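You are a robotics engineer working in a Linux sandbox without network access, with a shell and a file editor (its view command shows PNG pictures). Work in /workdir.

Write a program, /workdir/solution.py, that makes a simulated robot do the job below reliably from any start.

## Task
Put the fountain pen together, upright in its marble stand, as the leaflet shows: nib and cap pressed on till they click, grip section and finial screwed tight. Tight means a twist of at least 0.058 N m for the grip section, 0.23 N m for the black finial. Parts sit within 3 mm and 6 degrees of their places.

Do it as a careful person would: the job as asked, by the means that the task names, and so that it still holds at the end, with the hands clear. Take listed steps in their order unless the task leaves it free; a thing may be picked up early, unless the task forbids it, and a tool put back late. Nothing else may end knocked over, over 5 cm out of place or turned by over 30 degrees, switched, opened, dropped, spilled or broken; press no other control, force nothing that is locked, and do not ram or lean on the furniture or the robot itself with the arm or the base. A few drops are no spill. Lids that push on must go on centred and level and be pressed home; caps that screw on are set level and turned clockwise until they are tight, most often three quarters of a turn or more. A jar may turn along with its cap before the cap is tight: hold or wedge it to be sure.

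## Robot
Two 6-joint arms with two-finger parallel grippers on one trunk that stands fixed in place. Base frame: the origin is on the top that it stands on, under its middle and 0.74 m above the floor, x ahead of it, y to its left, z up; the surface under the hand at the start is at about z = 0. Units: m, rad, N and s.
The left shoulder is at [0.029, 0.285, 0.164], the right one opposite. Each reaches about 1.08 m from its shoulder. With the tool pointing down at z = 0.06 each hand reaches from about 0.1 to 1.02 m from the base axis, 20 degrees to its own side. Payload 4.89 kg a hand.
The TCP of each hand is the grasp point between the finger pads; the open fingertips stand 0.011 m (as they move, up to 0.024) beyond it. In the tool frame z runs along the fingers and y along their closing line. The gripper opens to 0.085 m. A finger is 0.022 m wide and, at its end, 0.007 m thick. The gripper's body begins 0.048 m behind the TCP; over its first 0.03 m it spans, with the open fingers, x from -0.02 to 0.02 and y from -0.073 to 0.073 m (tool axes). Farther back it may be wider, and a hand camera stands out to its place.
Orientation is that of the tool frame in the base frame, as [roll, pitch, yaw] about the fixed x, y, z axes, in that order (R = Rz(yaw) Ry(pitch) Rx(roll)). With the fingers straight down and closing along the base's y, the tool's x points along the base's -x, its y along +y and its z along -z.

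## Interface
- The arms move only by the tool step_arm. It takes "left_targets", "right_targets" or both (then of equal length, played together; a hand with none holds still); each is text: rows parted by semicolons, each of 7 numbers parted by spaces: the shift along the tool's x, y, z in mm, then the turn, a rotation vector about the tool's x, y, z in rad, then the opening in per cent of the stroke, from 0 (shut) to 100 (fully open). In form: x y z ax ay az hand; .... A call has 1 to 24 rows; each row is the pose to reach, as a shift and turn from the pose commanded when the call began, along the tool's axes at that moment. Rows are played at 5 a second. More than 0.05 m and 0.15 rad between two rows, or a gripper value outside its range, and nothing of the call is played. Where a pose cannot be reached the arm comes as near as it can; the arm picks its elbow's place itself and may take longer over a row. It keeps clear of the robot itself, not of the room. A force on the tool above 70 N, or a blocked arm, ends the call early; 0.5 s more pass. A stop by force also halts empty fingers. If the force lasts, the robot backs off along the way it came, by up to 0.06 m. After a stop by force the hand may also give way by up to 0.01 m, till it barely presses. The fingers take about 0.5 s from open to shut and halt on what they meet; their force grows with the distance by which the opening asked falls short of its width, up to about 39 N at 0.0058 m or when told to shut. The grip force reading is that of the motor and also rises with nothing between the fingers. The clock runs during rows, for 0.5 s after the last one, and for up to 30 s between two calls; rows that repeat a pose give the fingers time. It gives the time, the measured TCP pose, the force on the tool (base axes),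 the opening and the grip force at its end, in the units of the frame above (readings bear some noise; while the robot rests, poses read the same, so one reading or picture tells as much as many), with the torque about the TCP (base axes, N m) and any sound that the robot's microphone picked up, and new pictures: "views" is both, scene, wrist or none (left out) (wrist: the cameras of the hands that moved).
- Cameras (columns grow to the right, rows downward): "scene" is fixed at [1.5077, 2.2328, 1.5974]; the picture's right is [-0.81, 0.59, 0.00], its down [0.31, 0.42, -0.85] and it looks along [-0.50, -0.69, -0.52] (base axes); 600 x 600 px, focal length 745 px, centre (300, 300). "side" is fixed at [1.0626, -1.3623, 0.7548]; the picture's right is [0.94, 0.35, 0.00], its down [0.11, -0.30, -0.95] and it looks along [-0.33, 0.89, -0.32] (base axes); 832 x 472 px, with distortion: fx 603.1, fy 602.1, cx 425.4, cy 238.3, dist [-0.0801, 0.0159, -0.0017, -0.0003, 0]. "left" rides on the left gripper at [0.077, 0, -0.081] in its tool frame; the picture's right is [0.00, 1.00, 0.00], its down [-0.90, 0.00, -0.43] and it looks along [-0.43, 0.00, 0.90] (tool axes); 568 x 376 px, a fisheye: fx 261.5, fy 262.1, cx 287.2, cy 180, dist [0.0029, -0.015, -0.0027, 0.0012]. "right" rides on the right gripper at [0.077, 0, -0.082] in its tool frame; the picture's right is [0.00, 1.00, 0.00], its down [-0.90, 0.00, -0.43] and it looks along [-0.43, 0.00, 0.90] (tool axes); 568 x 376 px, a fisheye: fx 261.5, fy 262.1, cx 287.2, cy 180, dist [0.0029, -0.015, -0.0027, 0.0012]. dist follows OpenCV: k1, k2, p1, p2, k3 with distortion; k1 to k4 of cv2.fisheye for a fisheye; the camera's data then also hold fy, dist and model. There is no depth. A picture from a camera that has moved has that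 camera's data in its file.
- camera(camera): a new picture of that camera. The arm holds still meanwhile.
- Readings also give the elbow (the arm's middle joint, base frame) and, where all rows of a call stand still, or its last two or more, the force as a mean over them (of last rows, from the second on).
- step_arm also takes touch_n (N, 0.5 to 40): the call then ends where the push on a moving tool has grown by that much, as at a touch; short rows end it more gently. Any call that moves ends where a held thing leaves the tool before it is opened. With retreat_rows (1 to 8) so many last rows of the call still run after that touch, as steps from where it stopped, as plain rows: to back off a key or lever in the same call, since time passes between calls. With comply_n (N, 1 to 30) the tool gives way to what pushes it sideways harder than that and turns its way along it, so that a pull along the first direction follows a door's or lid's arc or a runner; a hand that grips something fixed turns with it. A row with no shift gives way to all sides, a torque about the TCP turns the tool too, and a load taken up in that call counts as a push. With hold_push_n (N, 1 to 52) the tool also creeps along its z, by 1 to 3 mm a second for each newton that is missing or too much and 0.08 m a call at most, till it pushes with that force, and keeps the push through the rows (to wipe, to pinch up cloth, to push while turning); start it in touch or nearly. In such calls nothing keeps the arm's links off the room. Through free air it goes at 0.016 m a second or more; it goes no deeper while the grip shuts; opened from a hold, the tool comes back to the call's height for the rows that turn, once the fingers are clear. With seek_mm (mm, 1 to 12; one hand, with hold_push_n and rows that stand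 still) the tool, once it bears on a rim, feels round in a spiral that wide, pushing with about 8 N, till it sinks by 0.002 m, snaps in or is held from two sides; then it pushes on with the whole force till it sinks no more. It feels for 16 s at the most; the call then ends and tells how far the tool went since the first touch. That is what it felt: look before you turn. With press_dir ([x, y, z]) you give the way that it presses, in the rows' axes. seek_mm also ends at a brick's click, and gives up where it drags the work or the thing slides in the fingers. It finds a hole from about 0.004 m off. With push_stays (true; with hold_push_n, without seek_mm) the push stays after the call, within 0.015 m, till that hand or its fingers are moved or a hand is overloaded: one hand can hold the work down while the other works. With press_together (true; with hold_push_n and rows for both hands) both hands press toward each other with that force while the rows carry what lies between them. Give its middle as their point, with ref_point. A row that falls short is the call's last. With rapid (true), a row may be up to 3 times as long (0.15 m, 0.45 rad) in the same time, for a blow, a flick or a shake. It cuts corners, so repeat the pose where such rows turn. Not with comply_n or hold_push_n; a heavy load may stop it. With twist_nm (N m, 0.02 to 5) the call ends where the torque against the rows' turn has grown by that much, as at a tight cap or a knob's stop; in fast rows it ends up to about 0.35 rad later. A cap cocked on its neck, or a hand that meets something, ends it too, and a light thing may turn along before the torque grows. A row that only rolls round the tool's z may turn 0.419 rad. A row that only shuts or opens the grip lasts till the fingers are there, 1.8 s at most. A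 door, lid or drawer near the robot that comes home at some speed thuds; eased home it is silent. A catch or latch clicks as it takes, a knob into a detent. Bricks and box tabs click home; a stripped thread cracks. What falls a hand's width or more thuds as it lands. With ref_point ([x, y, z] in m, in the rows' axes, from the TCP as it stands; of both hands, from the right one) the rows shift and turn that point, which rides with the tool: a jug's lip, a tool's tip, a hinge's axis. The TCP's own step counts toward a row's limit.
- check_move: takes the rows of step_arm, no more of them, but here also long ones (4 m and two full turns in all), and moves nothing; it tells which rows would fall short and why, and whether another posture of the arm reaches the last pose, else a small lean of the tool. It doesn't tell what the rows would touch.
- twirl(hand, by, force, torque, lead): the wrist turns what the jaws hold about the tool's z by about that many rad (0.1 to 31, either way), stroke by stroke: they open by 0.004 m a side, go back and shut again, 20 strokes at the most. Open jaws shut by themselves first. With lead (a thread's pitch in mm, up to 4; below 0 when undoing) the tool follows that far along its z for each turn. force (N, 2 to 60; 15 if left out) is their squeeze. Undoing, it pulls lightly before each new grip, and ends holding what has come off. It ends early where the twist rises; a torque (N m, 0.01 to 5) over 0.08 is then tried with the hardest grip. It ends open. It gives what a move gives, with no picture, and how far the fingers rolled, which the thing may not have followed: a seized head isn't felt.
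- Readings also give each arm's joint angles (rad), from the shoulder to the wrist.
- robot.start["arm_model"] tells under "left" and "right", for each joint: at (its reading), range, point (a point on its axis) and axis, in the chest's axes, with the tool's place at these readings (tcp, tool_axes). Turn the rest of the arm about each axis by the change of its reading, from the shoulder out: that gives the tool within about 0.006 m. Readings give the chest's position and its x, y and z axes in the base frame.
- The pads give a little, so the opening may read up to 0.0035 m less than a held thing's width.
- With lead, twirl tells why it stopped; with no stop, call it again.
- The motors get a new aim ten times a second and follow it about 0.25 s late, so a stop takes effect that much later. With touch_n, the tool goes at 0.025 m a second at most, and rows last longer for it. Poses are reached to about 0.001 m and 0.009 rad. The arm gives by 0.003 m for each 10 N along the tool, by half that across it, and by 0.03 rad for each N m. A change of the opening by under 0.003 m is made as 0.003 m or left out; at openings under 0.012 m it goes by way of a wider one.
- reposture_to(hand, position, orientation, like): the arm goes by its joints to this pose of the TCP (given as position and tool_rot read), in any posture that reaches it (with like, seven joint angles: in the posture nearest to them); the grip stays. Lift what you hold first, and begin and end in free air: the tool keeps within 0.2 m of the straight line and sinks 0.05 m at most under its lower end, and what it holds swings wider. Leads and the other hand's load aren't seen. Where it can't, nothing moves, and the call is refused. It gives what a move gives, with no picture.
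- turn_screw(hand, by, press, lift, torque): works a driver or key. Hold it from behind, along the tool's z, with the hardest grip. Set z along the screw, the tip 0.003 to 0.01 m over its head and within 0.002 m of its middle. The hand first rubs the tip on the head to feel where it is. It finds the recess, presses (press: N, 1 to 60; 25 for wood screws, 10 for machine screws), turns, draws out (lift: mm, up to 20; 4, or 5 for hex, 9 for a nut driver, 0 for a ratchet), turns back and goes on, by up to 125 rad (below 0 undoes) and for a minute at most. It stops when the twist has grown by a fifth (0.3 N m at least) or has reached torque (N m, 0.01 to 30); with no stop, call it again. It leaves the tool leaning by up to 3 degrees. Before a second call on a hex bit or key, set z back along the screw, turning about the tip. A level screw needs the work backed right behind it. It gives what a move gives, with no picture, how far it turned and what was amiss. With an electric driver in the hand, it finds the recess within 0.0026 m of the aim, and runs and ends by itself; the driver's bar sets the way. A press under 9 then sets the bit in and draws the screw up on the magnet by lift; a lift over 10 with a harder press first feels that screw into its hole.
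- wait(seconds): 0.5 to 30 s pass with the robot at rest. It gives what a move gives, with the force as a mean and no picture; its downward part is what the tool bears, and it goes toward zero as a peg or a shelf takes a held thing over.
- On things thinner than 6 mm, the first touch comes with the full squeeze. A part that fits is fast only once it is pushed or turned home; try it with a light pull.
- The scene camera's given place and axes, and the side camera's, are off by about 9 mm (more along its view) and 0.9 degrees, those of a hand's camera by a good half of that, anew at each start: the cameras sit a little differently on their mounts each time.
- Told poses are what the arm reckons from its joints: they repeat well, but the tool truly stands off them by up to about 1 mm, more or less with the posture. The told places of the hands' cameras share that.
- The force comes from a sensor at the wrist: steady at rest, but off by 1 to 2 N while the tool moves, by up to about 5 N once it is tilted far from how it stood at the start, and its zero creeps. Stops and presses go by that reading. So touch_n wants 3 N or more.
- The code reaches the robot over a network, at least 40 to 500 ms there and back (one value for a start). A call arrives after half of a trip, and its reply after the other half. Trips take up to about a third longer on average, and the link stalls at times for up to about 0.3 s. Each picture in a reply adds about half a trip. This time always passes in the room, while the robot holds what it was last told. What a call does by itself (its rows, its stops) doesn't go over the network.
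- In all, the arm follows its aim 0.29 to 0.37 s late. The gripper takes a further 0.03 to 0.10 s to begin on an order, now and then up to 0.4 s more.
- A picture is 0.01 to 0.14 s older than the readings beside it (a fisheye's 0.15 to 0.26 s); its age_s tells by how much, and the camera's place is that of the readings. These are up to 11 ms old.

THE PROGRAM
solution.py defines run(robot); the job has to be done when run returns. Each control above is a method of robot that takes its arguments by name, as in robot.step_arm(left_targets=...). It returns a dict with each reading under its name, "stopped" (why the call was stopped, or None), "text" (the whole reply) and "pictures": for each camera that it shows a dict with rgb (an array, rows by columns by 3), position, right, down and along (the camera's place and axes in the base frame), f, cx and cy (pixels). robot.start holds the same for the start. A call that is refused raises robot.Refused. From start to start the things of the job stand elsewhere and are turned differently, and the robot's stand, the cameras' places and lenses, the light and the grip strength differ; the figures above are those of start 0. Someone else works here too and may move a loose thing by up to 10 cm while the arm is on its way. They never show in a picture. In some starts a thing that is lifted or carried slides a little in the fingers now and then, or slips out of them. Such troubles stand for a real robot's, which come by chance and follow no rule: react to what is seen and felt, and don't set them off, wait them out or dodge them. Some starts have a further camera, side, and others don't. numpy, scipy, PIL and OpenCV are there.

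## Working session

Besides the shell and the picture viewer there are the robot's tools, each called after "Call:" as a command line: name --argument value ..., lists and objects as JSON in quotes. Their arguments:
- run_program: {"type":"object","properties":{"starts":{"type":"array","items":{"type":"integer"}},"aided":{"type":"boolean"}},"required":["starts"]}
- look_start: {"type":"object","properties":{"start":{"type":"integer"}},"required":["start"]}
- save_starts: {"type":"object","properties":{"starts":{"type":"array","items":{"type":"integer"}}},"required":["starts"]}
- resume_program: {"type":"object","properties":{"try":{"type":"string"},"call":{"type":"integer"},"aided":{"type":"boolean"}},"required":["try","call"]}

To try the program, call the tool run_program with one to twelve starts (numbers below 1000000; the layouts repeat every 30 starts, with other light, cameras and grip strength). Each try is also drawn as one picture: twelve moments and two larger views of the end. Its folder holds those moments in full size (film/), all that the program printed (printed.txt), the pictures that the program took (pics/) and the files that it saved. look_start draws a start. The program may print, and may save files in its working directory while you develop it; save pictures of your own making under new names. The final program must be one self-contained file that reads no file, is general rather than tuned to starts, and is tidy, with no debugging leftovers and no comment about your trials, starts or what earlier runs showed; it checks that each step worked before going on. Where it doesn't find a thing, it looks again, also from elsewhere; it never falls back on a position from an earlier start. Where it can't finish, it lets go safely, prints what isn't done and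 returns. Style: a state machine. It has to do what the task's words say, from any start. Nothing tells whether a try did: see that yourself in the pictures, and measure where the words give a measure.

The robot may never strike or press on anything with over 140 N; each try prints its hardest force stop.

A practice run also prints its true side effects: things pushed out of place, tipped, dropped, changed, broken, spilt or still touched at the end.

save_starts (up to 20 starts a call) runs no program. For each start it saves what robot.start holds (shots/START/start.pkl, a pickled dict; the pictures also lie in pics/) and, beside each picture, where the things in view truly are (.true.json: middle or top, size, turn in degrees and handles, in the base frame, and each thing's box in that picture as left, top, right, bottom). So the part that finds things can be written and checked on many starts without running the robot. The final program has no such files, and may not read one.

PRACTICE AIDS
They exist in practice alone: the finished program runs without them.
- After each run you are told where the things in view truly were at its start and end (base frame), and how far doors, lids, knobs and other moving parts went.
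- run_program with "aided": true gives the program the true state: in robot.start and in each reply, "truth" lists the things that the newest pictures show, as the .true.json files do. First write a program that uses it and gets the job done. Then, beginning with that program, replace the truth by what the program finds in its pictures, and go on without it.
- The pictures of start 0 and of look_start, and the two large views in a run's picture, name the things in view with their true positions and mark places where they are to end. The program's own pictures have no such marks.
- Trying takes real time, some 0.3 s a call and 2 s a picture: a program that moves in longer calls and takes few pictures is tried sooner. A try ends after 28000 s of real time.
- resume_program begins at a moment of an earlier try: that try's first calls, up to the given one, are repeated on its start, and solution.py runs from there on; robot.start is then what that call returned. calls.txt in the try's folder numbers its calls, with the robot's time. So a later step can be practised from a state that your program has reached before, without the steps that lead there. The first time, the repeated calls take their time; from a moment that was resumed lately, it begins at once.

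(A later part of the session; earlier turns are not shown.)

```bash
cd /workdir; cat src/s90_job.py
```

```text
# ---------------------------------------------------------------------------
# The job, as a state machine: each state is a method that gives the next one
# ---------------------------------------------------------------------------

State = enum.Enum("State", "SURVEY NEXT SEARCH FIND PICK SHOVE LAY_DOWN CARRY ALIGN INSERT VERIFY "
                           "PRESS FACE REFACE HOLD SCREW TIGHTEN SQUARE RELOCATE RECOVER GIVE_UP FINISH DONE")
# How often a state may come up for one part.
PATIENCE = collections.defaultdict(lambda: 12, {State.SURVEY: 4, State.SEARCH: 70, State.FIND: 25, State.ALIGN: 30})
# What follows once a part sits on the pen.
FASTENING = {GRIP: State.HOLD, NIB: State.PRESS, CAP: State.PRESS, CLIP: State.FACE, FINIAL: State.REFACE}
# Before these states, a click fit that has been heard to come apart is pressed home again.
AFTER_FASTENING = (State.FACE, State.SQUARE, State.NEXT)
# What ends a step: a trouble, or a reckoning that what was seen or read leaves without an answer.
FAILURES = (Trouble, ValueError, TypeError, LookupError, cv2.error)
# For the left hand, and mirrored for the right: x, y, z over the board, azimuth, lean, opening.
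SURVEY_POSES = [(0.03, 0.2, 0.15, -90, 0, 0.085), (0.04, 0.06, 0.13, -140, 0, 0.03), (0.08, 0.1, 0.13, 0, 10, 0.05),
                (0.02, 0.16, 0.15, 90, 0, 0.015)]
SEARCH_SPOTS = grid([0.15, 0.02, -0.11], [0.36, 0.22, 0.075, -0.075, -0.22, -0.36], [0.0])


class Job(Worker):
    def __init__(self, robot):
        super().__init__(robot)
        self.todo = [None] + PARTS
        self.visits = collections.Counter()
        self.doubts = []
        self.trouble = None
        self.hand = self.spin = self.axis = self.lay = self.team = None
        self.spots, self.refuted, self.tried = [], [], []

    @property
    def part(self):
        return self.todo[0]

    def run(self):
        state = State.SURVEY
        while state is not State.DONE:
            state = self.step(state)

    def step(self, state):
        if self.rig.heard == "pop" and state in AFTER_FASTENING and self.visits[State.PRESS] < 4:
            state = State.PRESS
        self.visits[state] += 1
        if self.visits[state] > PATIENCE[state]:
            self.trouble = f"{state.name.lower()} did not succeed; the last trouble: {self.trouble}"
            state = State.GIVE_UP
        try:
            return getattr(self, state.name.lower())()
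        except FAILURES as trouble:
            self.trouble = trouble
            return State.RELOCATE if isinstance(trouble, Moved) else State.RECOVER

    def survey(self):
        """Find the board, calibrate the cameras on it, and note where the parts seem to be."""
        rig, scene, views = self.rig, self.scene, []
        for hand in HANDS:
            rise, spin = (0, 90) if self.visits[State.SURVEY] == 1 else (0.05, -50)
            rig.slide(hand, shifted(rig.tool(hand), rise * EZ) @ turn(EZ, spin * SIDE[hand]))
            rig.grey[hand] = None
            views.append(rig.look(hand, mat_points(pose([0.5, 0, MAT_TOP]))))
        scene.site = scene.board = scene.stand = find_marks(views, STAND_MARKS + PEG_MARKS[:1], [0])
        if scene.board is None:
            return State.SURVEY
        scene.loose = {part: scene.board @ part.holder for part in PARTS if part.holder is not None}
        for hand in HANDS:
            self.mover.park(OTHER[hand])
            for x, y, z, azimuth, lean, opening in SURVEY_POSES:
                tool = scene.board @ pose([x, y * SIDE[hand], z]) @ aimed(azimuth * SIDE[hand], lean)
                if self.mover.try_go(hand, tool, opening):
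                    views.append(self.look(hand))
        if calibrate(rig, scene, views).support()[0] < 0.4:
            return State.SURVEY
        scene.loose = {part: T for part, (merit, T) in locate(scene, views, PARTS).items() if merit > LIKELY}
        return State.NEXT

    def next(self):
        self.todo.pop(0)
        self.visits.clear()
        self.spots, self.refuted, self.tried = [], [], []
        self.rig.heard = None
        return State.FIND if self.todo else State.FINISH

    def note(self, views, point, least):
        """Take from pictures of a place where the present part is, and the others that are near or unknown.

        Gives the merit of the present part's sighting."""
        follow(self.scene, views)
        loose = self.scene.loose
        parts = [part for part in self.todo if part not in loose or np.linalg.norm(part.middle(loose[part]) - point) < 0.15]
        seen = locate(self.scene, views, parts)
        loose.pop(self.part, None)
        loose.update({part: T for part, (merit, T) in seen.items() if merit > (least if part is self.part else SURE)})
        return seen.get(self.part, [0])[0]

    def search(self):
        """Look over the board for the part, one place after the other; now and then on the pen, if it has been there."""
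        part, loose, visits = self.part, self.scene.loose, self.visits[State.SEARCH]
        if self.visits[State.VERIFY] and visits % 20 == 7:
            self.scene.pen[part] = pose(part.release * EZ)
            return State.VERIFY
        self.spots = self.spots or list(apply(self.scene.board, SEARCH_SPOTS))
        spot, toward = self.spots.pop(0), heading(137 * visits)
        view = self.view_of(spot, (0.2, 0.25), lambda along: 3 + along @ toward)
        merit = self.note([view], spot, LIKELY) if view else 0
        if part in loose and merit < SURE and sum(apart(part, loose[part], T) < 0.015 for T in self.refuted) > visits // 18:
            del loose[part]
        return State.FIND if part in loose else State.SEARCH

    def search_near(self, point):
        self.spots = sorted([point * [1, 1, 0] + MAT_TOP * EZ, *apply(self.scene.board, SEARCH_SPOTS)],
                            key=lambda spot: np.linalg.norm(spot - point))
        return State.SEARCH

    def find(self):
        """Look closely, from two sides, at where the part is thought to be."""
        part, scene = self.part, self.scene
        if part not in scene.loose and part not in scene.untouched:
            return State.SEARCH
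        thought, views = scene.loose[part] if part in scene.loose else scene.board @ part.holder, []
        point = part.middle(thought)
        toward = heading(azimuth_of(thought[:3, 2]) + 45 + 110 * self.visits[State.FIND])
        for _ in range(2):
            views.append(self.view_of(point, (0.15, 0.18), lambda along: 1.2 + along @ toward))
            if views[-1] is None:
                raise Trouble(f"no camera gets near the {part.name}")
            toward = np.cross(EZ, unit(point - views[-1].T[:3, 3]))
        self.note(views, point, SURE if self.visits[State.FIND] < 4 else LIKELY)
        if part in scene.loose:
            return State.PICK if apart(part, scene.loose[part], thought) < 0.03 else State.FIND
        self.refuted.append(thought)
        return State.SEARCH if self.spots else self.search_near(point)

    def approach(self, grasps):
        """Take a hand to above the first of some grasps that it gets to; gives that grasp, or None."""
        for grasp in grasps:
            if self.mover.go(grasp.hand, backed(grasp.tool, HOVER), grasp.opening):
                self.hand, self.spots = grasp.hand, []
                self.tried.append(grasp.tool)
                return grasp
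        return None

    def untried(self, grasps, count):
        """The first so many of some grasps that are unlike those that have failed."""
        def new(grasp):
            ways = [inv(T) @ grasp.tool for T in self.tried]
            return all(np.linalg.norm(way[:3, 3]) > 0.004 or np.linalg.norm(rotvec(way)) > 0.3 for way in ways)

        return itertools.islice(filter(new, grasps), count)

    def pick(self):
        """Take the part so that it can go onto the pen; failing that, just so as to lay it down better."""
        part, planner = self.part, self.planner
        self.lay = self.scene.loose[part]
        grasp = (self.approach(best_first(self.untried(planner.direct(part, self.lay, {}), 12))[:4])
                 or self.approach(self.untried(planner.reachable(part, planner.pinches(part, self.lay)), 6)))
        if grasp is None:
            return State.SHOVE
        self.take(part, grasp)
        return State.CARRY if grasp.style else State.LAY_DOWN

    def shove(self):
        """Push a part that the jaws can't get round out into the open."""
        part, planner = self.part, self.planner
        shove = self.approach(self.untried(planner.reachable(part, planner.shoves(part, self.lay)), 8))
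        if shove is None:
            self.tried = []
            raise Trouble(f"the jaws can't get at the {part.name}")
        self.push(part, shove)
        return State.FIND

    def lay_down(self):
        """Lay the part in an open place, turned so that it can be grasped well."""
        part, hold = self.scene.held[self.hand]
        self.draw_up(self.hand)
        for P in itertools.islice(self.planner.resting_places(self.hand, part, hold, self.lay, {}), 8):
            if self.mover.go(self.hand, shifted(P @ inv(hold), 0.03 * EZ)):
                self.set_down(self.hand, P)
                return State.FIND
        raise Trouble(f"there is no place to lay the {part.name} down")

    def carry(self):
        """Bring the part over the pen, and the other hand to where it sees both."""
        rig, scene, hand = self.rig, self.scene, self.hand
        part, hold = scene.held[hand]
        self.draw_up(hand)
        for _, self.spin in self.planner.spins(hand, part, hold)[:6]:
            tools = [scene.on_axis(z, self.spin) @ inv(hold) for z in (part.entry + 0.005, part.release, top_station(part))]
            if self.mover.go(hand, tools[2]):
                marks = ring_marks(scene.on_axis(part.entry), part.width / 2, -0.006, 0.008)
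                sight = unit(marks.mean(0) - (tools[0] @ MOUNT)[:3, 3])
                self.post(hand, tools + [backed(tools[1], HOVER)], rig.width(hand), marks,
                          lambda along: (0.6 + abs(along @ unit(np.cross(sight, EZ)))) * np.linalg.norm(np.cross(along, sight)))
                return State.ALIGN
        return State.LAY_DOWN

    def align(self):
        """See how the part sits in the hand and over the pen, and bring it into line just above it."""
        rig, scene, hand = self.rig, self.scene, self.hand
        part, hold = scene.held[hand]
        middle = apply(hold, part.zone.mean() * EZ)
        slides = [np.zeros(6)] + [sign * np.r_[way] for sign in (1, -1)
                                  for way in ((0, 0, 0.006, 0, 0, 0), (0.006, 0, 0, 0, 0, 0), (0, 0, 0, 0, 0.3, 0))]
        fit = self.fit_pen(hand, part, [about(middle, six) @ hold for six in slides])
        if not self.holding(hand):
            raise Trouble(f"the {part.name} has slipped out")
        if fit.support_of(part)[0] < (SEEN if self.visits[State.CARRY] < 3 else GLIMPSED):
            return State.LAY_DOWN
        scene.held[hand], self.axis = (part, fit.hold), fit.axis
        height = (inv(fit.axis) @ rig.tool(hand) @ fit.hold)[2, 3]

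        def tool_at(z, aside=0.0):
            return fit.axis @ turn(EZ, self.spin) @ pose([aside, 0, z]) @ inv(fit.hold)

        if angle(fit.hold[:3, 2], hold[:3, 2]) > 8 or apart(part, fit.hold, hold) > 0.004:
            return State.CARRY
        if height > part.entry + 0.009:
            aside = 0.0015 if part is CLIP else 0.0
            rig.slide(hand, tool_at(height, aside))
            self.carefully(hand, rig.slide(hand, tool_at(part.entry + 0.005, aside), 0.004, touch_n=6))
            return State.ALIGN
        rig.settle(hand, tool_at(part.entry + 0.003), fit.hold[:3, 3])
        return State.INSERT

    def insert(self):
        """Lower the part onto the pen, and let go if it is caught there: one that sticks would draw the pen up again."""
        rig, scene, hand = self.rig, self.scene, self.hand
        part, hold = scene.held[hand]

        def height():
            return (inv(self.axis) @ rig.tool(hand) @ hold)[2, 3]

        rig.shift(hand, (part.release - height()) * self.axis[:3, 2], 0.002, touch_n=8)
        if not self.holding(hand):
            raise Trouble(f"the {part.name} has slipped out")
        if height() > part.caught:
            rig.shift(hand, (part.entry + 0.005 - height()) * self.axis[:3, 2])
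            return State.ALIGN if self.visits[State.INSERT] % 3 else State.LAY_DOWN
        scene.pen[part] = pose(height() * EZ) @ turn(EZ, self.spin)
        del scene.held[hand]
        self.let_go(hand, part.width + GAPE)
        return State.VERIFY

    def verify(self):
        """See that the part sits on the pen, as low and straight as it should before it is fastened."""
        part, scene = self.part, self.scene
        rest, left_at = part.seat + (MM if part.pushes else part.thread), scene.pen[part]
        perched = shifted(left_at, max(part.entry - 0.008 - left_at[2, 3], 0) * EZ)
        cocked = [about(part.middle(perched), [0, 0, 0, *0.45 * heading(phi)]) @ perched for phi in range(0, 360, 60)]
        guesses = [shifted(left_at, (rest - left_at[2, 3]) * EZ)] + [left_at] * bool(abs(left_at[2, 3] - rest) > 0.003)
        guesses += [part.end_for_end(left_at)] * (part is GRIP)
        for look in range(3):
            if look or self.visits[State.VERIFY] > 1:
                self.surround(part, 120 * look + 50 * self.visits[State.VERIFY])
            fit = self.fit_pen(self.hand, part, guesses + cocked * bool(look), enough=1)
            T, seen = fit.pen[part], fit.support_of(part)[0] > SEEN
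            if part is CARTRIDGE and fit.mouth_is_filled():
                T, seen = guesses[0], True
            if seen and T[2, 3] < rest + max(0.0025, (part.release - part.seat) / 2) and angle(T[:3, 2], EZ) < 10:
                scene.pen[part] = pose((np.clip(T[2, 3], part.seat, rest) if part.thread else rest) * EZ) @ turn(EZ, spin_of(T))
                return FASTENING.get(part, State.NEXT)
        del scene.pen[part]
        if not seen:
            return self.search_near(scene.stand[:3, 3])
        scene.loose[part] = fit.axis @ T
        return State.PICK

    def turner(self, part, by):
        """Choose the hand and azimuth from which to turn a part of the pen by so much; gives the azimuth and turn."""
        azimuths = np.arange(0, 360, 10)
        if part is CLIP:
            azimuths = np.round(spin_of(self.scene.pen[CLIP])) + grid([0, 180], range(-30, 31, 10)).sum(1)
        for hand in (self.hand, OTHER[self.hand]):
            for other in (self.mover.swept(OTHER[hand], [self.rig.tool(OTHER[hand])]), None):
                way = self.planner.twist(hand, part, azimuths, by, other)
                if way and abs(way[1]) >= min(abs(by), 60):
                    self.hand = hand
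                    if other is None:
                        self.mover.make_way(OTHER[hand])
                    return way
        raise Trouble(f"no hand gets over the {part.name}")

    def press(self):
        """Press the nib or the cap on, harder each time, till it clicks; through the part on top, if that is another."""
        part, rig = self.part, self.rig
        fitted = CAP if CAP in self.scene.pen else NIB
        azimuth, _ = self.turner(part, 0)
        self.hover(self.hand, part, azimuth)
        self.seize(self.hand, part, azimuth, self.fit_pen(self.hand, part, [self.scene.pen[part]]).axis)
        for force in fitted.pushes:
            rig.rows(self.hand, [pose()] * 8, hold_push_n=force)
            if rig.heard == "snap":
                break
        rig.rows(self.hand, [pose()] * 5, hold_push_n=2)
        self.release(self.hand, part)
        if rig.heard != "snap" and self.visits[State.PRESS] < 4:
            return State.PRESS
        self.doubts += [f"the {fitted.name} did not click"] * (rig.heard != "snap")
        self.scene.pen[part][2, 3] = part.seat
        return State.FACE if part.front else State.SQUARE if part is FINIAL else State.NEXT

    def faces_front(self, shown, handle, attempt):
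        """Whether the nib or the clip faces the front; if it doesn't, a hand turns it by a part of the pen.

        The nib's turn shows best from straight above, the clip's from the front."""
        scene = self.scene
        azimuth, by = self.turner(handle, -spin_of(scene.pen[shown]))
        if shown is CLIP or not self.overlook(self.hand, azimuth):
            self.hover(self.hand, handle, azimuth)
        if shown is CLIP and (attempt == 1 or self.mover.parked(OTHER[self.hand])):
            waiting, gripping = self.over(handle, azimuth)
            tools = [waiting] + [gripping @ turn(EZ, spin) for spin in np.linspace(0, -by, 5)]
            self.post(self.hand, tools, handle.width, ring_marks(scene.on_axis(0.142), 0.006, -0.006, 0.012),
                      lambda along: 0.1 + min(along @ scene.stand[:3, 0], 0) ** 2)
        spins = (0, 40, -40, 80, -80, 130, -130, 180) if attempt == 1 else (0, 15, -15)
        fit = self.fit_pen(self.hand, shown, [scene.pen[shown] @ turn(EZ, spin) for spin in spins], enough=1)
        spin = spin_of(fit.pen[shown])
        scene.pen[shown] = pose(shown.seat * EZ) @ turn(EZ, spin)
        if abs(spin) < 2 or attempt > 5:
            self.doubts += [f"the {shown.name} faces {spin:.0f} degrees off the front"] * bool(abs(spin) > 5)
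            return True
        azimuth, by = self.turner(handle, -spin)
        self.hover(self.hand, handle, azimuth)
        self.seize(self.hand, handle, azimuth, fit.axis)
        done, _ = self.roll(self.hand, -by, 10, lift=0.0015 * (handle is CLIP))
        self.release(self.hand, handle)
        scene.pen[shown] = scene.pen[shown] @ turn(EZ, -done)
        return False

    def face(self):
        """Turn the nib or the clip toward the front."""
        return State.NEXT if self.faces_front(self.part, self.part, self.visits[State.FACE]) else State.FACE

    def reface(self):
        """The finial's thread takes with a jolt that may swing the loose clip round: turn that back."""
        return State.HOLD if self.faces_front(CLIP, CLIP, self.visits[State.REFACE]) else State.REFACE

    def square(self):
        """The pen creeps round in the holding hand while the finial is tightened: turn all of it back."""
        return State.NEXT if self.faces_front(CLIP, FINIAL, self.visits[State.SQUARE]) else State.SQUARE

    def hold(self):
        """Hold the pen from the side, so that it can't turn along while the part is screwed on."""
        base = COUNTERHOLD[self.part][0]
        for hand in HANDS:
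            self.mover.make_way(hand)
        for holder, H, way in self.planner.teams(self.part)[:12]:
            self.hand, self.team = OTHER[holder], way
            if (self.mover.go(holder, backed(self.scene.stand @ H, 0.04), base.width + 2 * GAPE)
                    and self.mover.try_go(self.hand, self.over(self.part, way[0])[0], self.part.width + GAPE)):
                axis = self.fit_pen(holder, self.part, [self.scene.pen[self.part]]).axis
                self.reach(holder, axis @ H, exactly=True)
                self.grip(holder, base.width)
                return State.SCREW
        raise Trouble(f"no hand gets to hold the {base.name}")

    def screw(self):
        """Screw the part down by two turns or so, or till it is snug."""
        part, hand, (azimuth, by) = self.part, self.hand, self.team
        fit = self.fit_pen(hand, part, [self.scene.pen[part]])
        if fit.support_of(part)[0] < SEEN:
            raise Trouble(f"the {part.name} is not seen on the pen")
        height = np.clip(fit.pen[part][2, 3], part.seat, part.seat + part.thread)
        self.scene.pen[part] = pose(height * EZ)
        self.seize(hand, part, azimuth, fit.axis)
        turned, snug = 0, False
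        while turned < 720 and not snug:
            done, snug = self.stroke(hand, part, -by, 22, 0.1)
            turned += done
        height = max(height - PITCH * turned / 360, part.seat)
        self.scene.pen[part] = pose(height * EZ)
        if snug and height < part.seat + 0.002:
            return State.TIGHTEN
        self.release(hand, part)
        return State.SCREW

    def tighten(self):
        """Turn on slowly till the twist is well over what is asked."""
        part, hand, tight = self.part, self.hand, False
        for twist in part.torques:
            tight = self.stroke(hand, part, min(-self.team[1], 60), 2.6, twist)[1]
            if tight:
                break
        self.release(hand, part)
        if not tight and self.visits[State.TIGHTEN] < 3:
            return State.SCREW
        self.doubts += [f"the {part.name} may not be tight"] * (not tight)
        self.scene.pen[part] = pose(part.seat * EZ)
        self.let_go(OTHER[hand], self.rig.width(OTHER[hand]) + 2 * GAPE, 0.04)
        return State.SQUARE if part is FINIAL else State.NEXT

    def free_hands(self):
        """Let go of the pen."""
        for hand in HANDS:
            if hand not in self.scene.held and self.rig.opening[hand] == 0:
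                self.let_go(hand, self.rig.width(hand) + GAPE, 0.04)

    def relocate(self):
        """The board or the stand has been moved: find both again from high up."""
        rig, scene = self.rig, self.scene
        self.free_hands()
        for hand in sorted(HANDS, key=lambda hand: -rig.tool(hand)[2, 3]):
            rig.shift(hand, max(0.25 - rig.tool(hand)[2, 3], 0.02) * EZ, 0.03)
            self.mover.park(hand)
        views = [self.look(hand) for hand in HANDS]
        board, stand = find_marks(views, PEG_MARKS, range(-15, 16, 3)), find_marks(views, STAND_MARKS, range(-75, 91, 15))
        scene.move_board(scene.board if board is None else board)
        scene.stand = scene.stand if stand is None else stand
        follow(scene, views, doubt=10)
        return State.RECOVER

    def recover(self):
        """After a step that failed: free the hands, and go on from what is known of the part."""
        rig, scene, part, hand = self.rig, self.scene, self.part, self.hand
        if part is None:
            return State.SURVEY
        self.free_hands()
        for arm in HANDS:
            rig.mend_posture(arm, self.mover.PARKED[arm])
        if hand not in scene.held:
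            return State.VERIFY if part in scene.pen else State.FIND
        place, on_pen = part.middle(rig.tool(hand) @ scene.held[hand][1]), self.on_pen(hand)
        rig.shift(hand, 0.02 * EZ)
        if self.holding(hand):
            return State.CARRY
        del scene.held[hand]
        rig.jaws(hand, part.width + GAPE)
        if on_pen is None:
            return self.search_near(place)
        scene.pen[part] = pose(part.entry * EZ) @ turn(EZ, spin_of(on_pen))
        return State.VERIFY

    def give_up(self):
        """Let go safely, and note what is left to do."""
        self.doubts.append(f"{self.trouble}; not put on: " + ", ".join(part.name for part in self.todo if part))
        with contextlib.suppress(*FAILURES):
            self.free_hands()
            if self.hand in self.scene.held:
                self.lay_down()
        return State.FINISH

    def finish(self):
        """Take the hands away, and tell what is not done or could not be made sure of."""
        for hand in HANDS * (self.scene.board is not None):
            with contextlib.suppress(*FAILURES):
                self.mover.make_way(hand)
        print("Not done: " + "; ".join(self.doubts) + "." if self.doubts else "The pen is put together.")
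        return State.DONE


def run(robot):
    Job(robot).run()
```

```bash
cd /workdir; cat src/s00_head.py src/s10_shape.py src/s20_things.py
```

```text
"""Puts a fountain pen together, upright in its marble stand, with two arms and their hand cameras.

The order is the leaflet's: barrel, cartridge, band, grip section (screwed), nib (clicked), cap
(clicked), clip and finial (screwed).  Things are found by their colours, and placed exactly by
fitting their shapes to the edges in the pictures.  The state machine is the class Job, at the end.
"""

import collections
import contextlib
import dataclasses
import enum
import functools
import itertools
import re

import cv2
import numpy as np
from scipy.spatial.transform import Rotation

MM = 0.001
EX, EY, EZ = np.eye(3)
HANDS = ("left", "right")
OTHER = {"left": "right", "right": "left"}
SIDE = {"left": 1, "right": -1}


# ---------------------------------------------------------------------------
# Poses, as 4 x 4 matrices
# ---------------------------------------------------------------------------

def unit(v):
    return v / np.linalg.norm(v, axis=-1, keepdims=True)


def rot(vector):
    return cv2.Rodrigues(np.array(vector, float))[0]


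def rotvec(R):
    return Rotation.from_matrix(R[:3, :3]).as_rotvec()


def pose(p=(0, 0, 0), R=None):
    T = np.eye(4)
    T[:3, 3] = p
    if R is not None:
        T[:3, :3] = R
    return T


def turn(axis, degrees):
    return pose(R=rot(np.asarray(axis) * np.radians(degrees)))


def nudge(six):
    """The pose of a shift and a rotation vector."""
    return pose(six[:3], rot(six[3:]))


def planar(x, y, yaw):
    return nudge([x, y, 0, 0, 0, yaw])


def inv(T):
    return pose(-T[:3, :3].T @ T[:3, 3], T[:3, :3].T)


def apply(T, points):
    return np.asarray(points) @ T[:3, :3].T + T[:3, 3]


def shifted(T, by):
    return pose(by) @ T


def axes(z, x):
    """Axes with the given z, and with x as near as can be to the given one."""
    z = unit(np.asarray(z, float))
    y = unit(np.cross(z, x))
    return np.column_stack([np.cross(y, z), y, z])


def heading(degrees):
    return np.array([np.cos(np.radians(degrees)), np.sin(np.radians(degrees)), 0.0])


def azimuth_of(vector):
    return np.degrees(np.arctan2(vector[1], vector[0]))


def spin_of(T):
    return azimuth_of(T[:3, 0])


def angle(a, b):
    return np.degrees(np.arctan2(np.linalg.norm(np.cross(a, b)), a @ b))


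def ramp(value, zero, one):
    return np.clip((value - zero) / (one - zero), 0, 1)


def backed(T, by):
    return T @ pose(-by * EZ)


def aimed(azimuth, lean, spin=0.0):
    """Tool leaning from straight down toward an azimuth; at spin 0 its camera trails."""
    down = pose(R=np.diag([-1.0, 1.0, -1.0]))
    return turn(EZ, azimuth) @ turn(EY, -lean) @ down @ turn(EZ, spin)


def grid(*ranges):
    """All combinations of some values, one to a row."""
    return np.stack(np.meshgrid(*ranges, indexing="ij"), -1).reshape(-1, len(ranges))


def about(point, six):
    """A shift, and a turn about a point."""
    return pose(point) @ nudge(six) @ pose(-np.asarray(point))


def blend(A, B, t):
    """The pose a share t of the way from A to B."""
    return pose(A[:3, 3] + t * (B[:3, 3] - A[:3, 3]), A[:3, :3] @ rot(t * rotvec(inv(A) @ B)))


# ---------------------------------------------------------------------------
# Shapes: turned profiles and boxes, each face with its material
# ---------------------------------------------------------------------------

VOID, MAT, GOLD, TEAL, BLACK, WOOD, BLUE, WHITE, PAD, DIM = range(10)
# Colours relative to the mat's.  Nothing is assumed about VOID; DIM faces give no edges.
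COLOURS = np.array([[1, 1, 1], [1, 1, 1], [1.4, 1.0, 0.2], [0.15, 0.85, 0.7], [0.2, 0.18, 0.18],
                    [1.5, 1.05, 0.62], [0.2, 0.2, 0.7], [1.7, 1.5, 1.3], [0.2, 0.17, 0.15], [1, 1, 1]])
BOX_EDGES = [(axis, np.roll([0, a, b], axis)) for axis in range(3) for a in (-1, 1) for b in (-1, 1)]


class Shape:
    """profile: (radius, height, material up to the next point) about z.
    boxes: (x0, x1, y0, y1, z0, z1, material).  All in millimetres.
    extras: further (shape, pose) pairs; these poses may also squash.
    shell: only the half of the profile toward x is there, and it is dark inside."""

    def __init__(self, profile=(), boxes=(), extras=(), shell=False):
        self.shell = shell
        profile = np.array(profile, float).reshape(-1, 3)
        boxes = np.array(boxes, float).reshape(-1, 7)
        self.rz = profile[:, :2] * MM
        self.ring_material = profile[:-1, 2].astype(int)
        self.low = np.minimum(boxes[:, 0:6:2], boxes[:, 1:6:2]) * MM
        self.high = np.maximum(boxes[:, 0:6:2], boxes[:, 1:6:2]) * MM
        self.box_material = boxes[:, 6].astype(int)
        self.extras = [(shape, T, np.linalg.inv(T)) for shape, T in extras]
        r, z = self.rz.T
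        corners = np.vstack([np.c_[r, r, z], np.c_[-r, -r, z], self.low, self.high]
                            + [apply(T, shape.bounds) for shape, T in extras])
        self.bounds = np.array([corners.min(0), corners.max(0)])
        self.middle = self.bounds.mean(0)
        self.reach = np.linalg.norm(self.bounds[1] - self.middle)

    def drums(self):
        """(middle height, radius, half height) of drums that cover what is turned."""
        drums = [((z0 + z1) / 2, max(r0, r1), (z1 - z0) / 2) for (r0, z0), (r1, z1) in zip(self.rz, self.rz[1:]) if z1 > z0]
        return drums + [drum for shape, _, _ in self.extras for drum in shape.drums()]

    def boxes(self):
        return list(zip((self.low + self.high) / 2, (self.high - self.low) / 2))

    def balls(self):
        """Bare points on the shape, for when it is carried."""
        points = [(r * np.cos(phi), r * np.sin(phi), z + end * half) for z, r, half in self.drums()
                  for end in (-1, 1) for phi in np.arange(6) * np.pi / 3]
        points += [middle + half * [1, side, end] for middle, half in self.boxes() for side in (-1, 1) for end in (-1, 0)]
        return np.c_[points, np.zeros(len(points))]

    def skin(self):
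        """Points all over the shape, two millimetres apart or so."""
        points = [r * heading(phi) + z * EZ for a, b in zip(self.rz, self.rz[1:])
                  for r, z in np.linspace(a, b, int(np.linalg.norm(b - a) / 0.002) + 2) for phi in range(0, 360, 15)]
        points += [point for low, high in zip(self.low, self.high)
                   for point in grid(*[np.linspace(a, b, int((b - a) / 0.002) + 2) for a, b in zip(low, high)])]
        return np.vstack([points] + [apply(T, shape.skin()) for shape, T, _ in self.extras])

    def cast(self, eye, rays):
        """Distance to the first face that each ray meets, and that face's material."""
        hits, materials = [], []
        if len(self.rz):
            r0, z0 = self.rz[:-1].T
            dr, dz = np.diff(self.rz, axis=0).T
            k = dz * r0 + dr * (eye[2] - z0)
            up = rays[:, 2:]
            a = dz ** 2 * (rays[:, :2] ** 2).sum(1, keepdims=True) - dr ** 2 * up ** 2
            b = dz ** 2 * (rays[:, :2] @ eye[:2])[:, None] - dr * up * k
            c = dz ** 2 * (eye[:2] @ eye[:2]) - k ** 2
            root = np.sqrt(np.maximum(b * b - a * c, 0))
            length = np.hypot(dr, dz)
            for sign in (-1, 1):
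                t = (sign * root - b) / np.where(np.abs(a) < 1e-20, 1e-20, a)
                r = np.hypot(eye[0] + t * rays[:, :1], eye[1] + t * rays[:, 1:2]) - r0
                z = eye[2] + t * up - z0
                share = (r * dr + z * dz) / length ** 2
                on = (t > 0) & (share >= 0) & (share <= 1) & (np.abs(r * dz - z * dr) < 1e-6 * length)
                if self.shell:
                    on &= eye[0] + t * rays[:, :1] > 0
                hits.append(np.where(on, t, np.inf))
                materials.append(np.where(self.shell and sign > 0, BLACK, self.ring_material))
        if len(self.low):
            step = np.where(np.abs(rays) < 1e-12, 1e-12, rays)[:, None]
            t0, t1 = (self.low - eye) / step, (self.high - eye) / step
            enter, leave = np.minimum(t0, t1).max(2), np.maximum(t0, t1).min(2)
            hits.append(np.where((enter < leave) & (enter > 0), enter, np.inf))
            materials.append(self.box_material)
        hits = np.hstack(hits)
        depth, material = hits.min(1), np.concatenate(materials)[hits.argmin(1)]
        for shape, _, into in self.extras:
            t, m = shape.cast(apply(into, eye), rays @ into[:3, :3].T)
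            depth, material = np.minimum(t, depth), np.where(t < depth, m, material)
        return depth, material

    def outline(self, eye, gap):
        """Points about a gap apart on all rims, flanks and box edges, with their tangents."""
        points, tangents = [np.zeros((0, 3))], [np.zeros((0, 3))]

        def line(a, b):
            length = np.linalg.norm(b - a)
            n = min(int(length / gap + 0.5), 30)
            points.append(a + np.outer((np.arange(n) + 0.5) / max(n, 1), b - a))
            tangents.append(np.tile((b - a) / length, (n, 1)))

        for r, z in self.rz[self.rz[:, 0] > 0]:
            phi = np.linspace(0, 2 * np.pi, int(np.clip(2 * np.pi * r / gap, 8, 72)), endpoint=False)
            points.append(np.c_[r * np.cos(phi), r * np.sin(phi), np.full(len(phi), z)])
            tangents.append(np.c_[-np.sin(phi), np.cos(phi), 0 * phi])
        for (r0, z0), (r1, z1) in zip(self.rz[:-1], self.rz[1:]):
            if z1 <= z0:
                continue
            cosine = (r0 + (r1 - r0) / (z1 - z0) * (eye[2] - z0)) / (np.hypot(*eye[:2]) + 1e-9)
            for sign in (-1, 1) if abs(cosine) < 1 else ():
                side = heading(np.degrees(np.arctan2(eye[1], eye[0]) + sign * np.arccos(cosine)))
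                line(r0 * side + z0 * EZ, r1 * side + z1 * EZ)
            for side in (EY, -EY) if self.shell else ():
                line(r0 * side + z0 * EZ, r1 * side + z1 * EZ)
        for low, high, material in zip(self.low, self.high, self.box_material):
            for axis, signs in BOX_EDGES if material != DIM else ():
                start = np.where(signs > 0, high, low)
                line(start, np.where(np.arange(3) == axis, high, start))
        for shape, T, into in self.extras:
            more, directions = shape.outline(apply(into, eye), gap)
            points.append(apply(T, more))
            tangents.append(directions @ T[:3, :3].T)
        return np.vstack(points), np.vstack(tangents)


def trace(bodies, eye, rays):
    """Depth, material and index of the (shape, pose) body that each ray meets first."""
    depth = np.full(len(rays), np.inf)
    material = np.full(len(rays), VOID)
    owner = np.full(len(rays), -1)
    for index, (shape, T) in enumerate(bodies):
        to_middle = apply(T, shape.middle) - eye
        near = np.flatnonzero(to_middle @ to_middle - (rays @ to_middle) ** 2 < shape.reach ** 2)
        if len(near):
            t, m = shape.cast(apply(inv(T), eye), rays[near] @ T[:3, :3])
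            closer = t < depth[near]
            near = near[closer]
            depth[near], material[near], owner[near] = t[closer], m[closer], index
    return depth, material, owner


# ---------------------------------------------------------------------------
# The things.  Parts have z along the pen, from their lower end.  The board's
# frame lies on the mat under the stand's socket, with x toward its front.
# ---------------------------------------------------------------------------

def turned(*steps, bore=0.0, floor=0.0):
    """A profile from (radius, top, material) steps; a bore goes down to a floor, or through."""
    profile, z = [(bore if floor == 0 else 0, 0, steps[0][2])], 0
    for r, top, material in steps:
        profile += [(r, z, material), (r, top, material)]
        z = top
    profile.append((bore, z, material))
    if bore:
        profile += [(bore, floor, material), (0, floor, material)] if floor else [(bore, 0, material)]
    return [point for point, following in zip(profile, profile[1:] + [()]) if point[:2] != following[:2]]


def peg(x, y, *steps):
    return Shape(turned(*[(*step, WOOD)[:3] for step in steps])), pose([x * MM, y * MM, 0])


def squashed(profile, scale, offset, shell=False):
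    """A turned profile, flattened along x and set off the axis."""
    T = pose([offset * MM, 0, 0])
    T[0, 0] = scale
    return Shape(profile, shell=shell), T


MAT_TOP = 0.009
SHEET = Shape(boxes=[(-170, 190, -380, 380, -9, 0, MAT)])
MARBLE = Shape(boxes=[(-39.5, 39.5, -49.45, 49.45, 0, 22, WHITE)])
SOCKET = Shape([(11.9, 22, GOLD), (11.9, 51.8, GOLD), (8.4, 51.8, GOLD), (8.4, 26, GOLD), (0, 26, GOLD)])
PEGS = [peg(90, -120, (16, 25)), peg(90, -200, (11.6, 26)), peg(-10, -120, (8.5, 11.8), (8.4, 12, DIM), (5.5, 18, DIM)),
        peg(-10, -200, (11, 3), (3.5, 9)), peg(-10, 120, (6.9, 45), (2, 50)), peg(-10, 200, (6.9, 7), (2.5, 14)),
        peg(90, 120, (11, 3), (4.8, 15)), peg(90, 200, (13, 3), (6.7, 23))]
STAND = [(SOCKET, pose()), (MARBLE, pose())]
MAT_BOX = pose([0.01, 0, -0.05]), (0.18, 0.38, 0.05)
# What the arms keep clear of besides: the top, the leaflet, its prop and the counter (pose, half sizes, margin).
SURROUNDINGS = [(pose([0, 0, -0.05 - MAT_TOP]), (0.8, 1.2, 0.05), 0.0),
                (pose([-0.168, 0, -MAT_TOP]) @ turn(EY, -30) @ pose([0, 0, 0.153]), (0.002, 0.21, 0.153), 0.002),
                (pose([-0.3625, 0, -MAT_TOP]) @ turn(EY, 15) @ pose([0.01, 0, 0.12]), (0.01, 0.125, 0.12), -0.005),
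                (pose([-0.4, 0.93, 0.1]), (0.6, 0.3, 0.11), 0.015)]


@dataclasses.dataclass(eq=False)
class Part:
    """A part of the pen.  Lengths are given in millimetres; heights on the pen count from the mat."""

    name: str
    shape: Shape
    width: float            # between the jaws
    zone: tuple             # the stretch of its length that the pads may bear on
    lows: tuple             # the heights from which the pads may cover it; the first is for a hand from above
    leans: tuple            # angles between its axis and a tool that is to put it on
    entry: float            # the height of its foot where it first may touch the pen
    caught: float           # the height of its foot below which it can't fall off the pen any more
    release: float          # the height of its foot where the hand lets go, if it doesn't touch sooner
    seat: float             # the height of its foot in its place
    rests: list             # the ways in which it can lie about
    slants: tuple = ()      # further ways, across the mat's edge or against something
    holder: tuple = None    # where it stands at first, if it has such a place
    front: bool = False     # whether its x has to face the front
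    pushes: tuple = ()      # for a click fit: the forces to try, one after the other
    thread: float = 0.0     # for a screw fit: the length of the thread,
    torques: tuple = ()     # and the twists to try for, down to the least that will do

    def __post_init__(self):
        for length in ("width", "zone", "lows", "entry", "caught", "release", "seat", "thread"):
            setattr(self, length, MM * np.array(getattr(self, length)))
        self.holder = None if self.holder is None else pose(np.array(self.holder) * MM)
        self.length, self.balls, self.skin = self.shape.bounds[1, 2], self.shape.balls(), self.shape.skin()

    def middle(self, T):
        return apply(T, self.shape.middle)

    def end_for_end(self, T):
        return T @ inverted(self.length / MM)


def lying(radius, roll=0.0, rise=0.0):
    return pose([0, 0, radius * MM * np.cos(np.radians(rise))]) @ turn(EY, 90 - rise) @ turn(EZ, roll)


def inverted(length):
    return pose([0, 0, length * MM]) @ turn(EY, 180)


BARREL = Part(
    "barrel", Shape([(0, 0, TEAL), (7.3, 0, TEAL), (7.7, 1, TEAL), (7.7, 65.6, TEAL), (6.05, 65.6, GOLD),
                     (6.05, 77, GOLD), (5, 79, GOLD), (4.4, 79, GOLD), (4.4, 12, GOLD), (0, 12, GOLD)]),
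    width=15.6, zone=(30, 65), lows=(48, 40), leans=(0, 15, 30, 45, 60, 75),
    entry=52, caught=42, release=25.5, seat=26,
    rests=[lying(7.8), pose()], holder=(90, -120, 4))
CARTRIDGE = Part(
    "ink cartridge", Shape([(0, 0, BLUE), (3.45, 0, BLUE), (3.45, 65.3, WHITE), (2.4, 68, WHITE), (2.4, 73, WHITE),
                            (0, 73, WHITE)]),
    width=7, zone=(30, 65), lows=(57,), leans=(0, 15, 30, 45, 60, 90),
    entry=105, caught=90, release=54, seat=38,
    rests=[lying(3.5)], holder=(90, -200, 4))
BAND = Part(
    "gold band", Shape(turned((9.55, 6, GOLD), bore=6.8)),
    width=19.4, zone=(0, 6), lows=(1.5, 0, -2), leans=(0, 15, 30, 45, 60),
    entry=111, caught=101, release=93.5, seat=92,
    rests=[pose(), lying(9.7)], holder=(-10, -120, 12))
GRIP = Part(
    "grip section", Shape([(0, 0, BLACK), (7.45, 0, BLACK), (7.4, 8, BLACK), (6.95, 15, BLACK), (6.5, 22, BLACK),
                           (7.4, 26.7, BLACK), (7.1, 28, BLACK), (0, 28, BLACK)]),
    width=14.8, zone=(0, 12), lows=(4, 1), leans=(0, 45, 60, 75, 90),
    entry=111, caught=104, release=101.3, seat=98,
    rests=[lying(7.4), pose(), inverted(28)], thread=4, torques=(0.21, 0.16, 0.1))
NIB = Part(
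    "gold nib", Shape([(0, 0, BLACK), (2.2, 0, BLACK), (2.8, 1, BLACK), (2.8, 9, BLACK), (4.9, 9, BLACK),
                       (4.9, 17.8, BLACK), (0, 17.8, BLACK)],
                      extras=[squashed([(3.45, 17.8, GOLD), (4.15, 25.8, GOLD), (2.05, 33, GOLD), (0.2, 38.7, GOLD)],
                                       0.83, 0.55, shell=True),
                              squashed([(2.8, 17.8, BLACK), (1.7, 31, BLACK), (0, 31, BLACK)], 1.0, -0.4)]),
    width=9.8, zone=(9, 17.8), lows=(12, 9.5), leans=(0, 45, 55, 90),
    entry=126, caught=124.3, release=121.8, seat=117,
    rests=[lying(4.8, roll) for roll in (103, -103, 0, 180)], front=True, pushes=(13, 20, 28))
CAP = Part(
    "cap", Shape([(0, 0, TEAL), (9.5, 0, TEAL), (9.5, 63.7, TEAL), (2.9, 63.7, GOLD), (2.9, 74.5, GOLD),
                  (2.2, 76, GOLD), (0, 76, GOLD)]),
    width=19, zone=(10, 63), lows=(40, 25), leans=(0, 45, 60, 75, 90),
    entry=128, caught=112, release=98.5, seat=98,
    rests=[lying(9.5), pose()], pushes=(22, 32, 44))
CLIP = Part(
    "pocket clip", Shape(turned((9.6, 4.7, GOLD), bore=3.8),
                         boxes=[(9, 12.8, -2.4, 2.4, 1, 3.8, GOLD), (11.8, 12.9, -2.4, 2.4, -35, 1, GOLD),
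                                (10.9, 13, -2.5, 2.5, -40, -35, GOLD)]),
    width=19.2, zone=(0, 4.7), lows=(1.2, -1.5), leans=(0, 45, 55, 70, 90),
    entry=174, caught=170.5, release=167, seat=162,
    rests=[lying(9.6, 51), lying(9.6, -51), lying(9.6, 115, 17), lying(9.6, -115, 17), lying(9.6, 180, 27),
           inverted(4.7)],
    slants=[lying(9.6, side * roll, rise) for side in (1, -1) for roll, rise in ((55, 13), (85, -5), (110, 28), (135, 8), (165, 38))],
    front=True)
FINIAL = Part(
    "black finial", Shape([(0, 0, BLACK), (8.9, 0, BLACK), (8.9, 10.5, BLACK), (7.8, 13.4, BLACK),
                           (5.4, 16.2, BLACK), (2.5, 17.7, BLACK), (0, 18, BLACK)]),
    width=17.8, zone=(0, 10.5), lows=(3, 0), leans=(0, 15, 30, 45, 60, 75, 90),
    entry=174, caught=175, release=172.4, seat=166.8,
    rests=[pose(), lying(8.9), inverted(18)], thread=6, torques=(0.33, 0.28, 0.25))
PARTS = [BARREL, CARTRIDGE, BAND, GRIP, NIB, CAP, CLIP, FINIAL]
# While a part is screwed on, the other hand holds this part, at one of these heights.
COUNTERHOLD = {GRIP: (BARREL, [0.073]), FINIAL: (CAP, [0.116, 0.11])}
PITCH = 1 * MM
```

```bash
cd /workdir/dev; cat sim.py runsim.sh s5.py; cat ../tmp/e4.py | grep -n -A22 "def holds" | head -80; ls ../tmp/src_055; grep -n -A16 "def holds" ../tmp/src_055/s80_grasp.py; grep COUNTERHOLD ../tmp/src_055/s20_things.py
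```

```text
"""planning-only simulation of the whole job from the true layout: python sim.py flip starts..."""
exec(open('/workdir/dev/ld.py').read())
import sys,json,types
def truth(s):
    d={}
    for f in glob.glob(f'/workdir/shots/{s%30}/pics/*.true.json'):
        for t in json.load(open(f))['things']: d[t['name']]=t
    return d
def true_pose(p,tr,flip=0):
    T=turn(EZ,tr['yaw']+(270 if p is CLIP else 90+flip))@(p.rests[1] if p is CLIP else p.rests[0]); m=p.middle(T)
    return shifted(T,[tr['centre'][0]-m[0],tr['centre'][1]-m[1],MAT_TOP])
class Sim(Job):
    def __init__(s,n,flip,mess=None):
        super().__init__(R0); t=truth(n); sc=s.scene; c=t['marble pen stand']['centre']; sc.site=sc.board=sc.stand=pose([c[0],c[1],MAT_TOP]); s.out=[]; s.nrows=0; s.minroom=(1,'')
        for p in PARTS: sc.loose[p]=sc.board@p.holder if p.holder is not None else true_pose(p,t[NAMES[p.name]],flip)
        if mess: mess(sc)
        rig=s.rig; s.twisted=0
        def rows(hand,steps,openings=None,**o):
            here=rig.tool(hand); T=here@steps[-1]; s.nrows+=len(steps)+3
            for S in steps:
                if rig.arms[hand].joints(here@S) is None: s.out.append('UNREACH:%s %s'%(s.tag,np.round(rig.arms[hand].joints(here@S,False),2))); break
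            rig.read[hand+'_position']=T[:3,3]; rig.read[hand+'_tool_rot']=Rotation.from_matrix(T[:3,:3]).as_euler('xyz')
            if openings: rig.opening[hand]=openings[-1]
            if rig.opening[hand]>0: rig.read[hand+'_grip_width']=rig.opening[hand]
            if 'hold_push_n' in o: rig.heard='snap'
            if 'twist_nm' in o:
                s.twisted+=1
                if s.scene.pen[s.part][2,3]<s.part.seat+0.0019: return 'twist'
        rig.rows=rows; rig.mend_posture=lambda *a:None
        for h in HANDS: rows(h,[inv(rig.tool(h))@s.mover.PARKED[h]])
    def reach(s,hand,tool,**k):
        if s.tag.endswith('HOLD'): s.out.append('H%d/%d/%d'%(azimuth_of(tool[:3,2]),round(angle(tool[:3,2],-EZ)),round(apply(tool,[0,0,finger_tip(.017)-.01])[2]*1e3-9)))
        super().reach(hand,tool,**k)
    def grip(s,hand,width): s.rig.opening[hand]=0; s.rig.read[hand+'_grip_width']=width
    def look(s,hand): return types.SimpleNamespace(T=s.rig.tool(hand)@MOUNT)
    def note(s,*a): return 1
    def take(s,part,g):
        hold=inv(g.tool)@s.scene.loose[part]; s.reach(g.hand,g.tool); s.grip(g.hand,g.width); s.scene.held[g.hand]=part,hold; del s.scene.loose[part]; s.scene.untouched.discard(part); s.rig.shift(g.hand,0.04*EZ)
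        s.out.append('%s%s'%(g.hand[0].upper(),int(g.style[0]) if g.style else '~'))
    def fit_pen(s,hand,part,guesses,enough=0):
        sc=s.scene; P=apply(sc.stand,[0,0,part.entry]); C=[(s.rig.tool(h)@MOUNT)[:3,3] for h in (hand,OTHER[hand])]
        key=s.tag.split()[-1]
        if (key=='ALIGN' and s.visits[State.ALIGN]==2) or (key in('FACE','REFACE','SQUARE') and s.visits[State[key]]==1 and part is not NIB) or key=='PRESS':
            d=np.linalg.norm(C[1]-P); a=angle(C[0]-P,C[1]-P); s.out.append('%s%d/%d%s'%(key[0].lower(),d*100,a,'!!' if d>0.27 or not 35<a<150 else ''))
        pen=dict(sc.pen)
        if part in pen: pen[part]=guesses[0]
        return types.SimpleNamespace(axis=sc.stand,hold=sc.held.get(hand,[0,0])[1],pen=pen,support_of=lambda p:(1,100),mouth_is_filled=lambda:True)
    def go(s):
        state=State.NEXT
        while state is not State.DONE:
            s.tag=(s.part.name[-4:].strip() if s.todo and s.part else '')+' '+state.name
            if state is State.FIND and s.visits[State.FIND]==0: s.out.append('|'+s.part.name[-4:].strip())
            if state in(State.SHOVE,State.GIVE_UP,State.SEARCH): s.out.append(state.name)
            state=s.step(state)
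            if state is State.RECOVER: s.out.append('TROUBLE[%s: %s]'%(s.tag,s.trouble if isinstance(s.trouble,Trouble) else ''.join(traceback.format_exception(s.trouble))[-600:]))
            if s.visits[State.RECOVER]>2: break
if __name__=='__main__':
  for n in map(int,sys.argv[2:]):
    t0=time.time(); s=Sim(n,int(sys.argv[1]))
    with contextlib.redirect_stdout(io.StringIO()): s.go()
    print(n,' '.join(s.out),'rows',s.nrows,'%.0fs'%(time.time()-t0),flush=True)
# runsim.sh flip "a b c" "d e f"
export OMP_NUM_THREADS=1 PYTHONWARNINGS=ignore
timeout 570 python sim.py $1 $2 > ../tmp/sa.txt 2>&1 &
timeout 570 python sim.py $1 $3 > ../tmp/sb.txt 2>&1; wait; cat ../tmp/sa.txt ../tmp/sb.txt | sed 's/ p5[0-9]\/[0-9]*!!//g' | cut -c1-500
exec(open('/workdir/dev/s4.py').read().replace("__name__=='__main__'","False"))
v=views('055_start58',188)[0]; j=job_at(v); dry(j)
D=pickle.load(open('/workdir/runs/055_start58/states.pkl','rb')); state,d=loads([b for t,n,b in D['states'] if t=='tion HOLD'][0]); restore(j,d)
for h in HANDS: j.mover.make_way(h)
print({p.name:(inv(j.scene.board)@T)[:3,3].round(3) for p,T in j.scene.loose.items()})
T=j.planner.teams(GRIP); print(' teams',[(h,round(azimuth_of(H[:3,2])),round(angle(H[:3,2],-EZ)),int(w[0]),int(w[1])) for h,H,w in T])
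for h,H,w in T[:10]:
    goal=backed(j.scene.stand@H,0.04)
    for width in (BARREL.width+2*GAPE,max(BARREL.width+2*GAPE,j.rig.width(h))):
        sp=j.mover.space(h,width,other=j.mover.swept(OTHER[h],[j.rig.tool(OTHER[h])]),blanket=BLANKET); q=sp.arm.joints(goal); links,gr,kept=sp.cover(q)
        print(h,'w%.0f room %.1f'%(width*1e3,sp.room(goal)*1e3),'route',sp.route(j.rig.tool(h),goal,0.004) is not None,end=' | ')
    print()
60:between('s80_grasp.py','    def holds(self','    def teams','''    def holds(self, part, heights):
61-        """(hand, pose from the pen's axis) of the ways to hold a part of the pen from the side, roomiest first."""
62-        scene, found = self.scene, []
63-        others = np.vstack([apply(T, other.skin) for other, T in scene.pen.items() if other is not part])
64-        for hand in HANDS:
65-            space = self.mover.space(hand, part.width + 2 * GAPE, scene.pen, blanket=BLANKET)
66-            for lean, azimuth, height in grid((90, 82, 74), np.arange(0, 360, 6), heights):
67-                H = pose(height * EZ) @ backed(aimed(azimuth, lean, 180), finger_tip(part.width) - 0.01)
68-                joints = space.arm.joints(scene.stand @ H)
69-                spare = -1 if joints is None else clear_of_pads(H, part.width, others)
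70-                room = -1 if spare < 0.9 * MM else space.room(*[scene.stand @ backed(H, by) for by in (0, 0.02, 0.04)])
71-                if room > 0.005:
72-                    slack = min(*(joints - space.arm.low), *(space.arm.high - joints))
73-                    found.append((min(room, 0.015, 0.1 * slack) + lean * 1e-4 + 6 * min(spare, 2 * MM), hand, H))
74-        return [(hand, H) for _, hand, H in sorted(found, key=lambda item: -item[0])]
75-
76-''')
77-sub('s80_grasp.py','''def yielded(''','''def clear_of_pads(tool, width, points):
78-    """How far some points stay from the pads while these shut to a width."""
79-    x, y, z = apply(inv(tool), points).T
80-    return np.max([np.abs(x) - PAD_HALF, width / 2 - np.abs(y), z - finger_tip(width)], axis=0).min()
81-
82-
s00_head.py
s10_shape.py
s20_things.py
s30_view.py
s40_arm.py
s50_rig.py
s60_plan.py
s70_find.py
s75_pen.py
s80_grasp.py
s85_work.py
s90_job.py
290:    def holds(self, part, heights):
291-        """(hand, pose from the pen's axis) of the ways to hold a part of the pen from the side, roomiest first."""
292-        scene, found = self.scene, []
293-        others = scene.solids(without=[p for p in scene.pen if p is not CLIP])
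294-        for hand in HANDS:
295-            space = self.mover.space(hand, part.width + 2 * GAPE, scene.pen)
296-            for lean, azimuth in grid((90, 85, 78), np.arange(0, 360, 8)):
297-                poses = [pose(height * EZ) @ backed(aimed(azimuth, lean, 180), finger_tip(part.width) - 0.01) for height in heights]
298-                if space.arm.joints(scene.stand @ poses[0]) is None:
299-                    continue
300-                H = next((H for H in poses if others.room(placed(scene.stand @ H, hand_balls(part.width))) > 0.7 * MM), None)
301-                room = -1 if H is None else space.room(*[scene.stand @ backed(H, by) for by in (0, 0.02, 0.04)])
302-                if room > 0.005:
303-                    joints = space.arm.joints(scene.stand @ H)
304-                    slack = min(*(joints - space.arm.low), *(space.arm.high - joints))
305-                    found.append((min(room, 0.015, 0.1 * slack) + lean * 1e-4 + 0.005 * (H is poses[0]), hand, H))
306-        return [(hand, H) for _, hand, H in sorted(found, key=lambda item: -item[0])]
COUNTERHOLD = {GRIP: (BARREL, (0.073, 0.069)), FINIAL: (CAP, (0.116, 0.11))}
```

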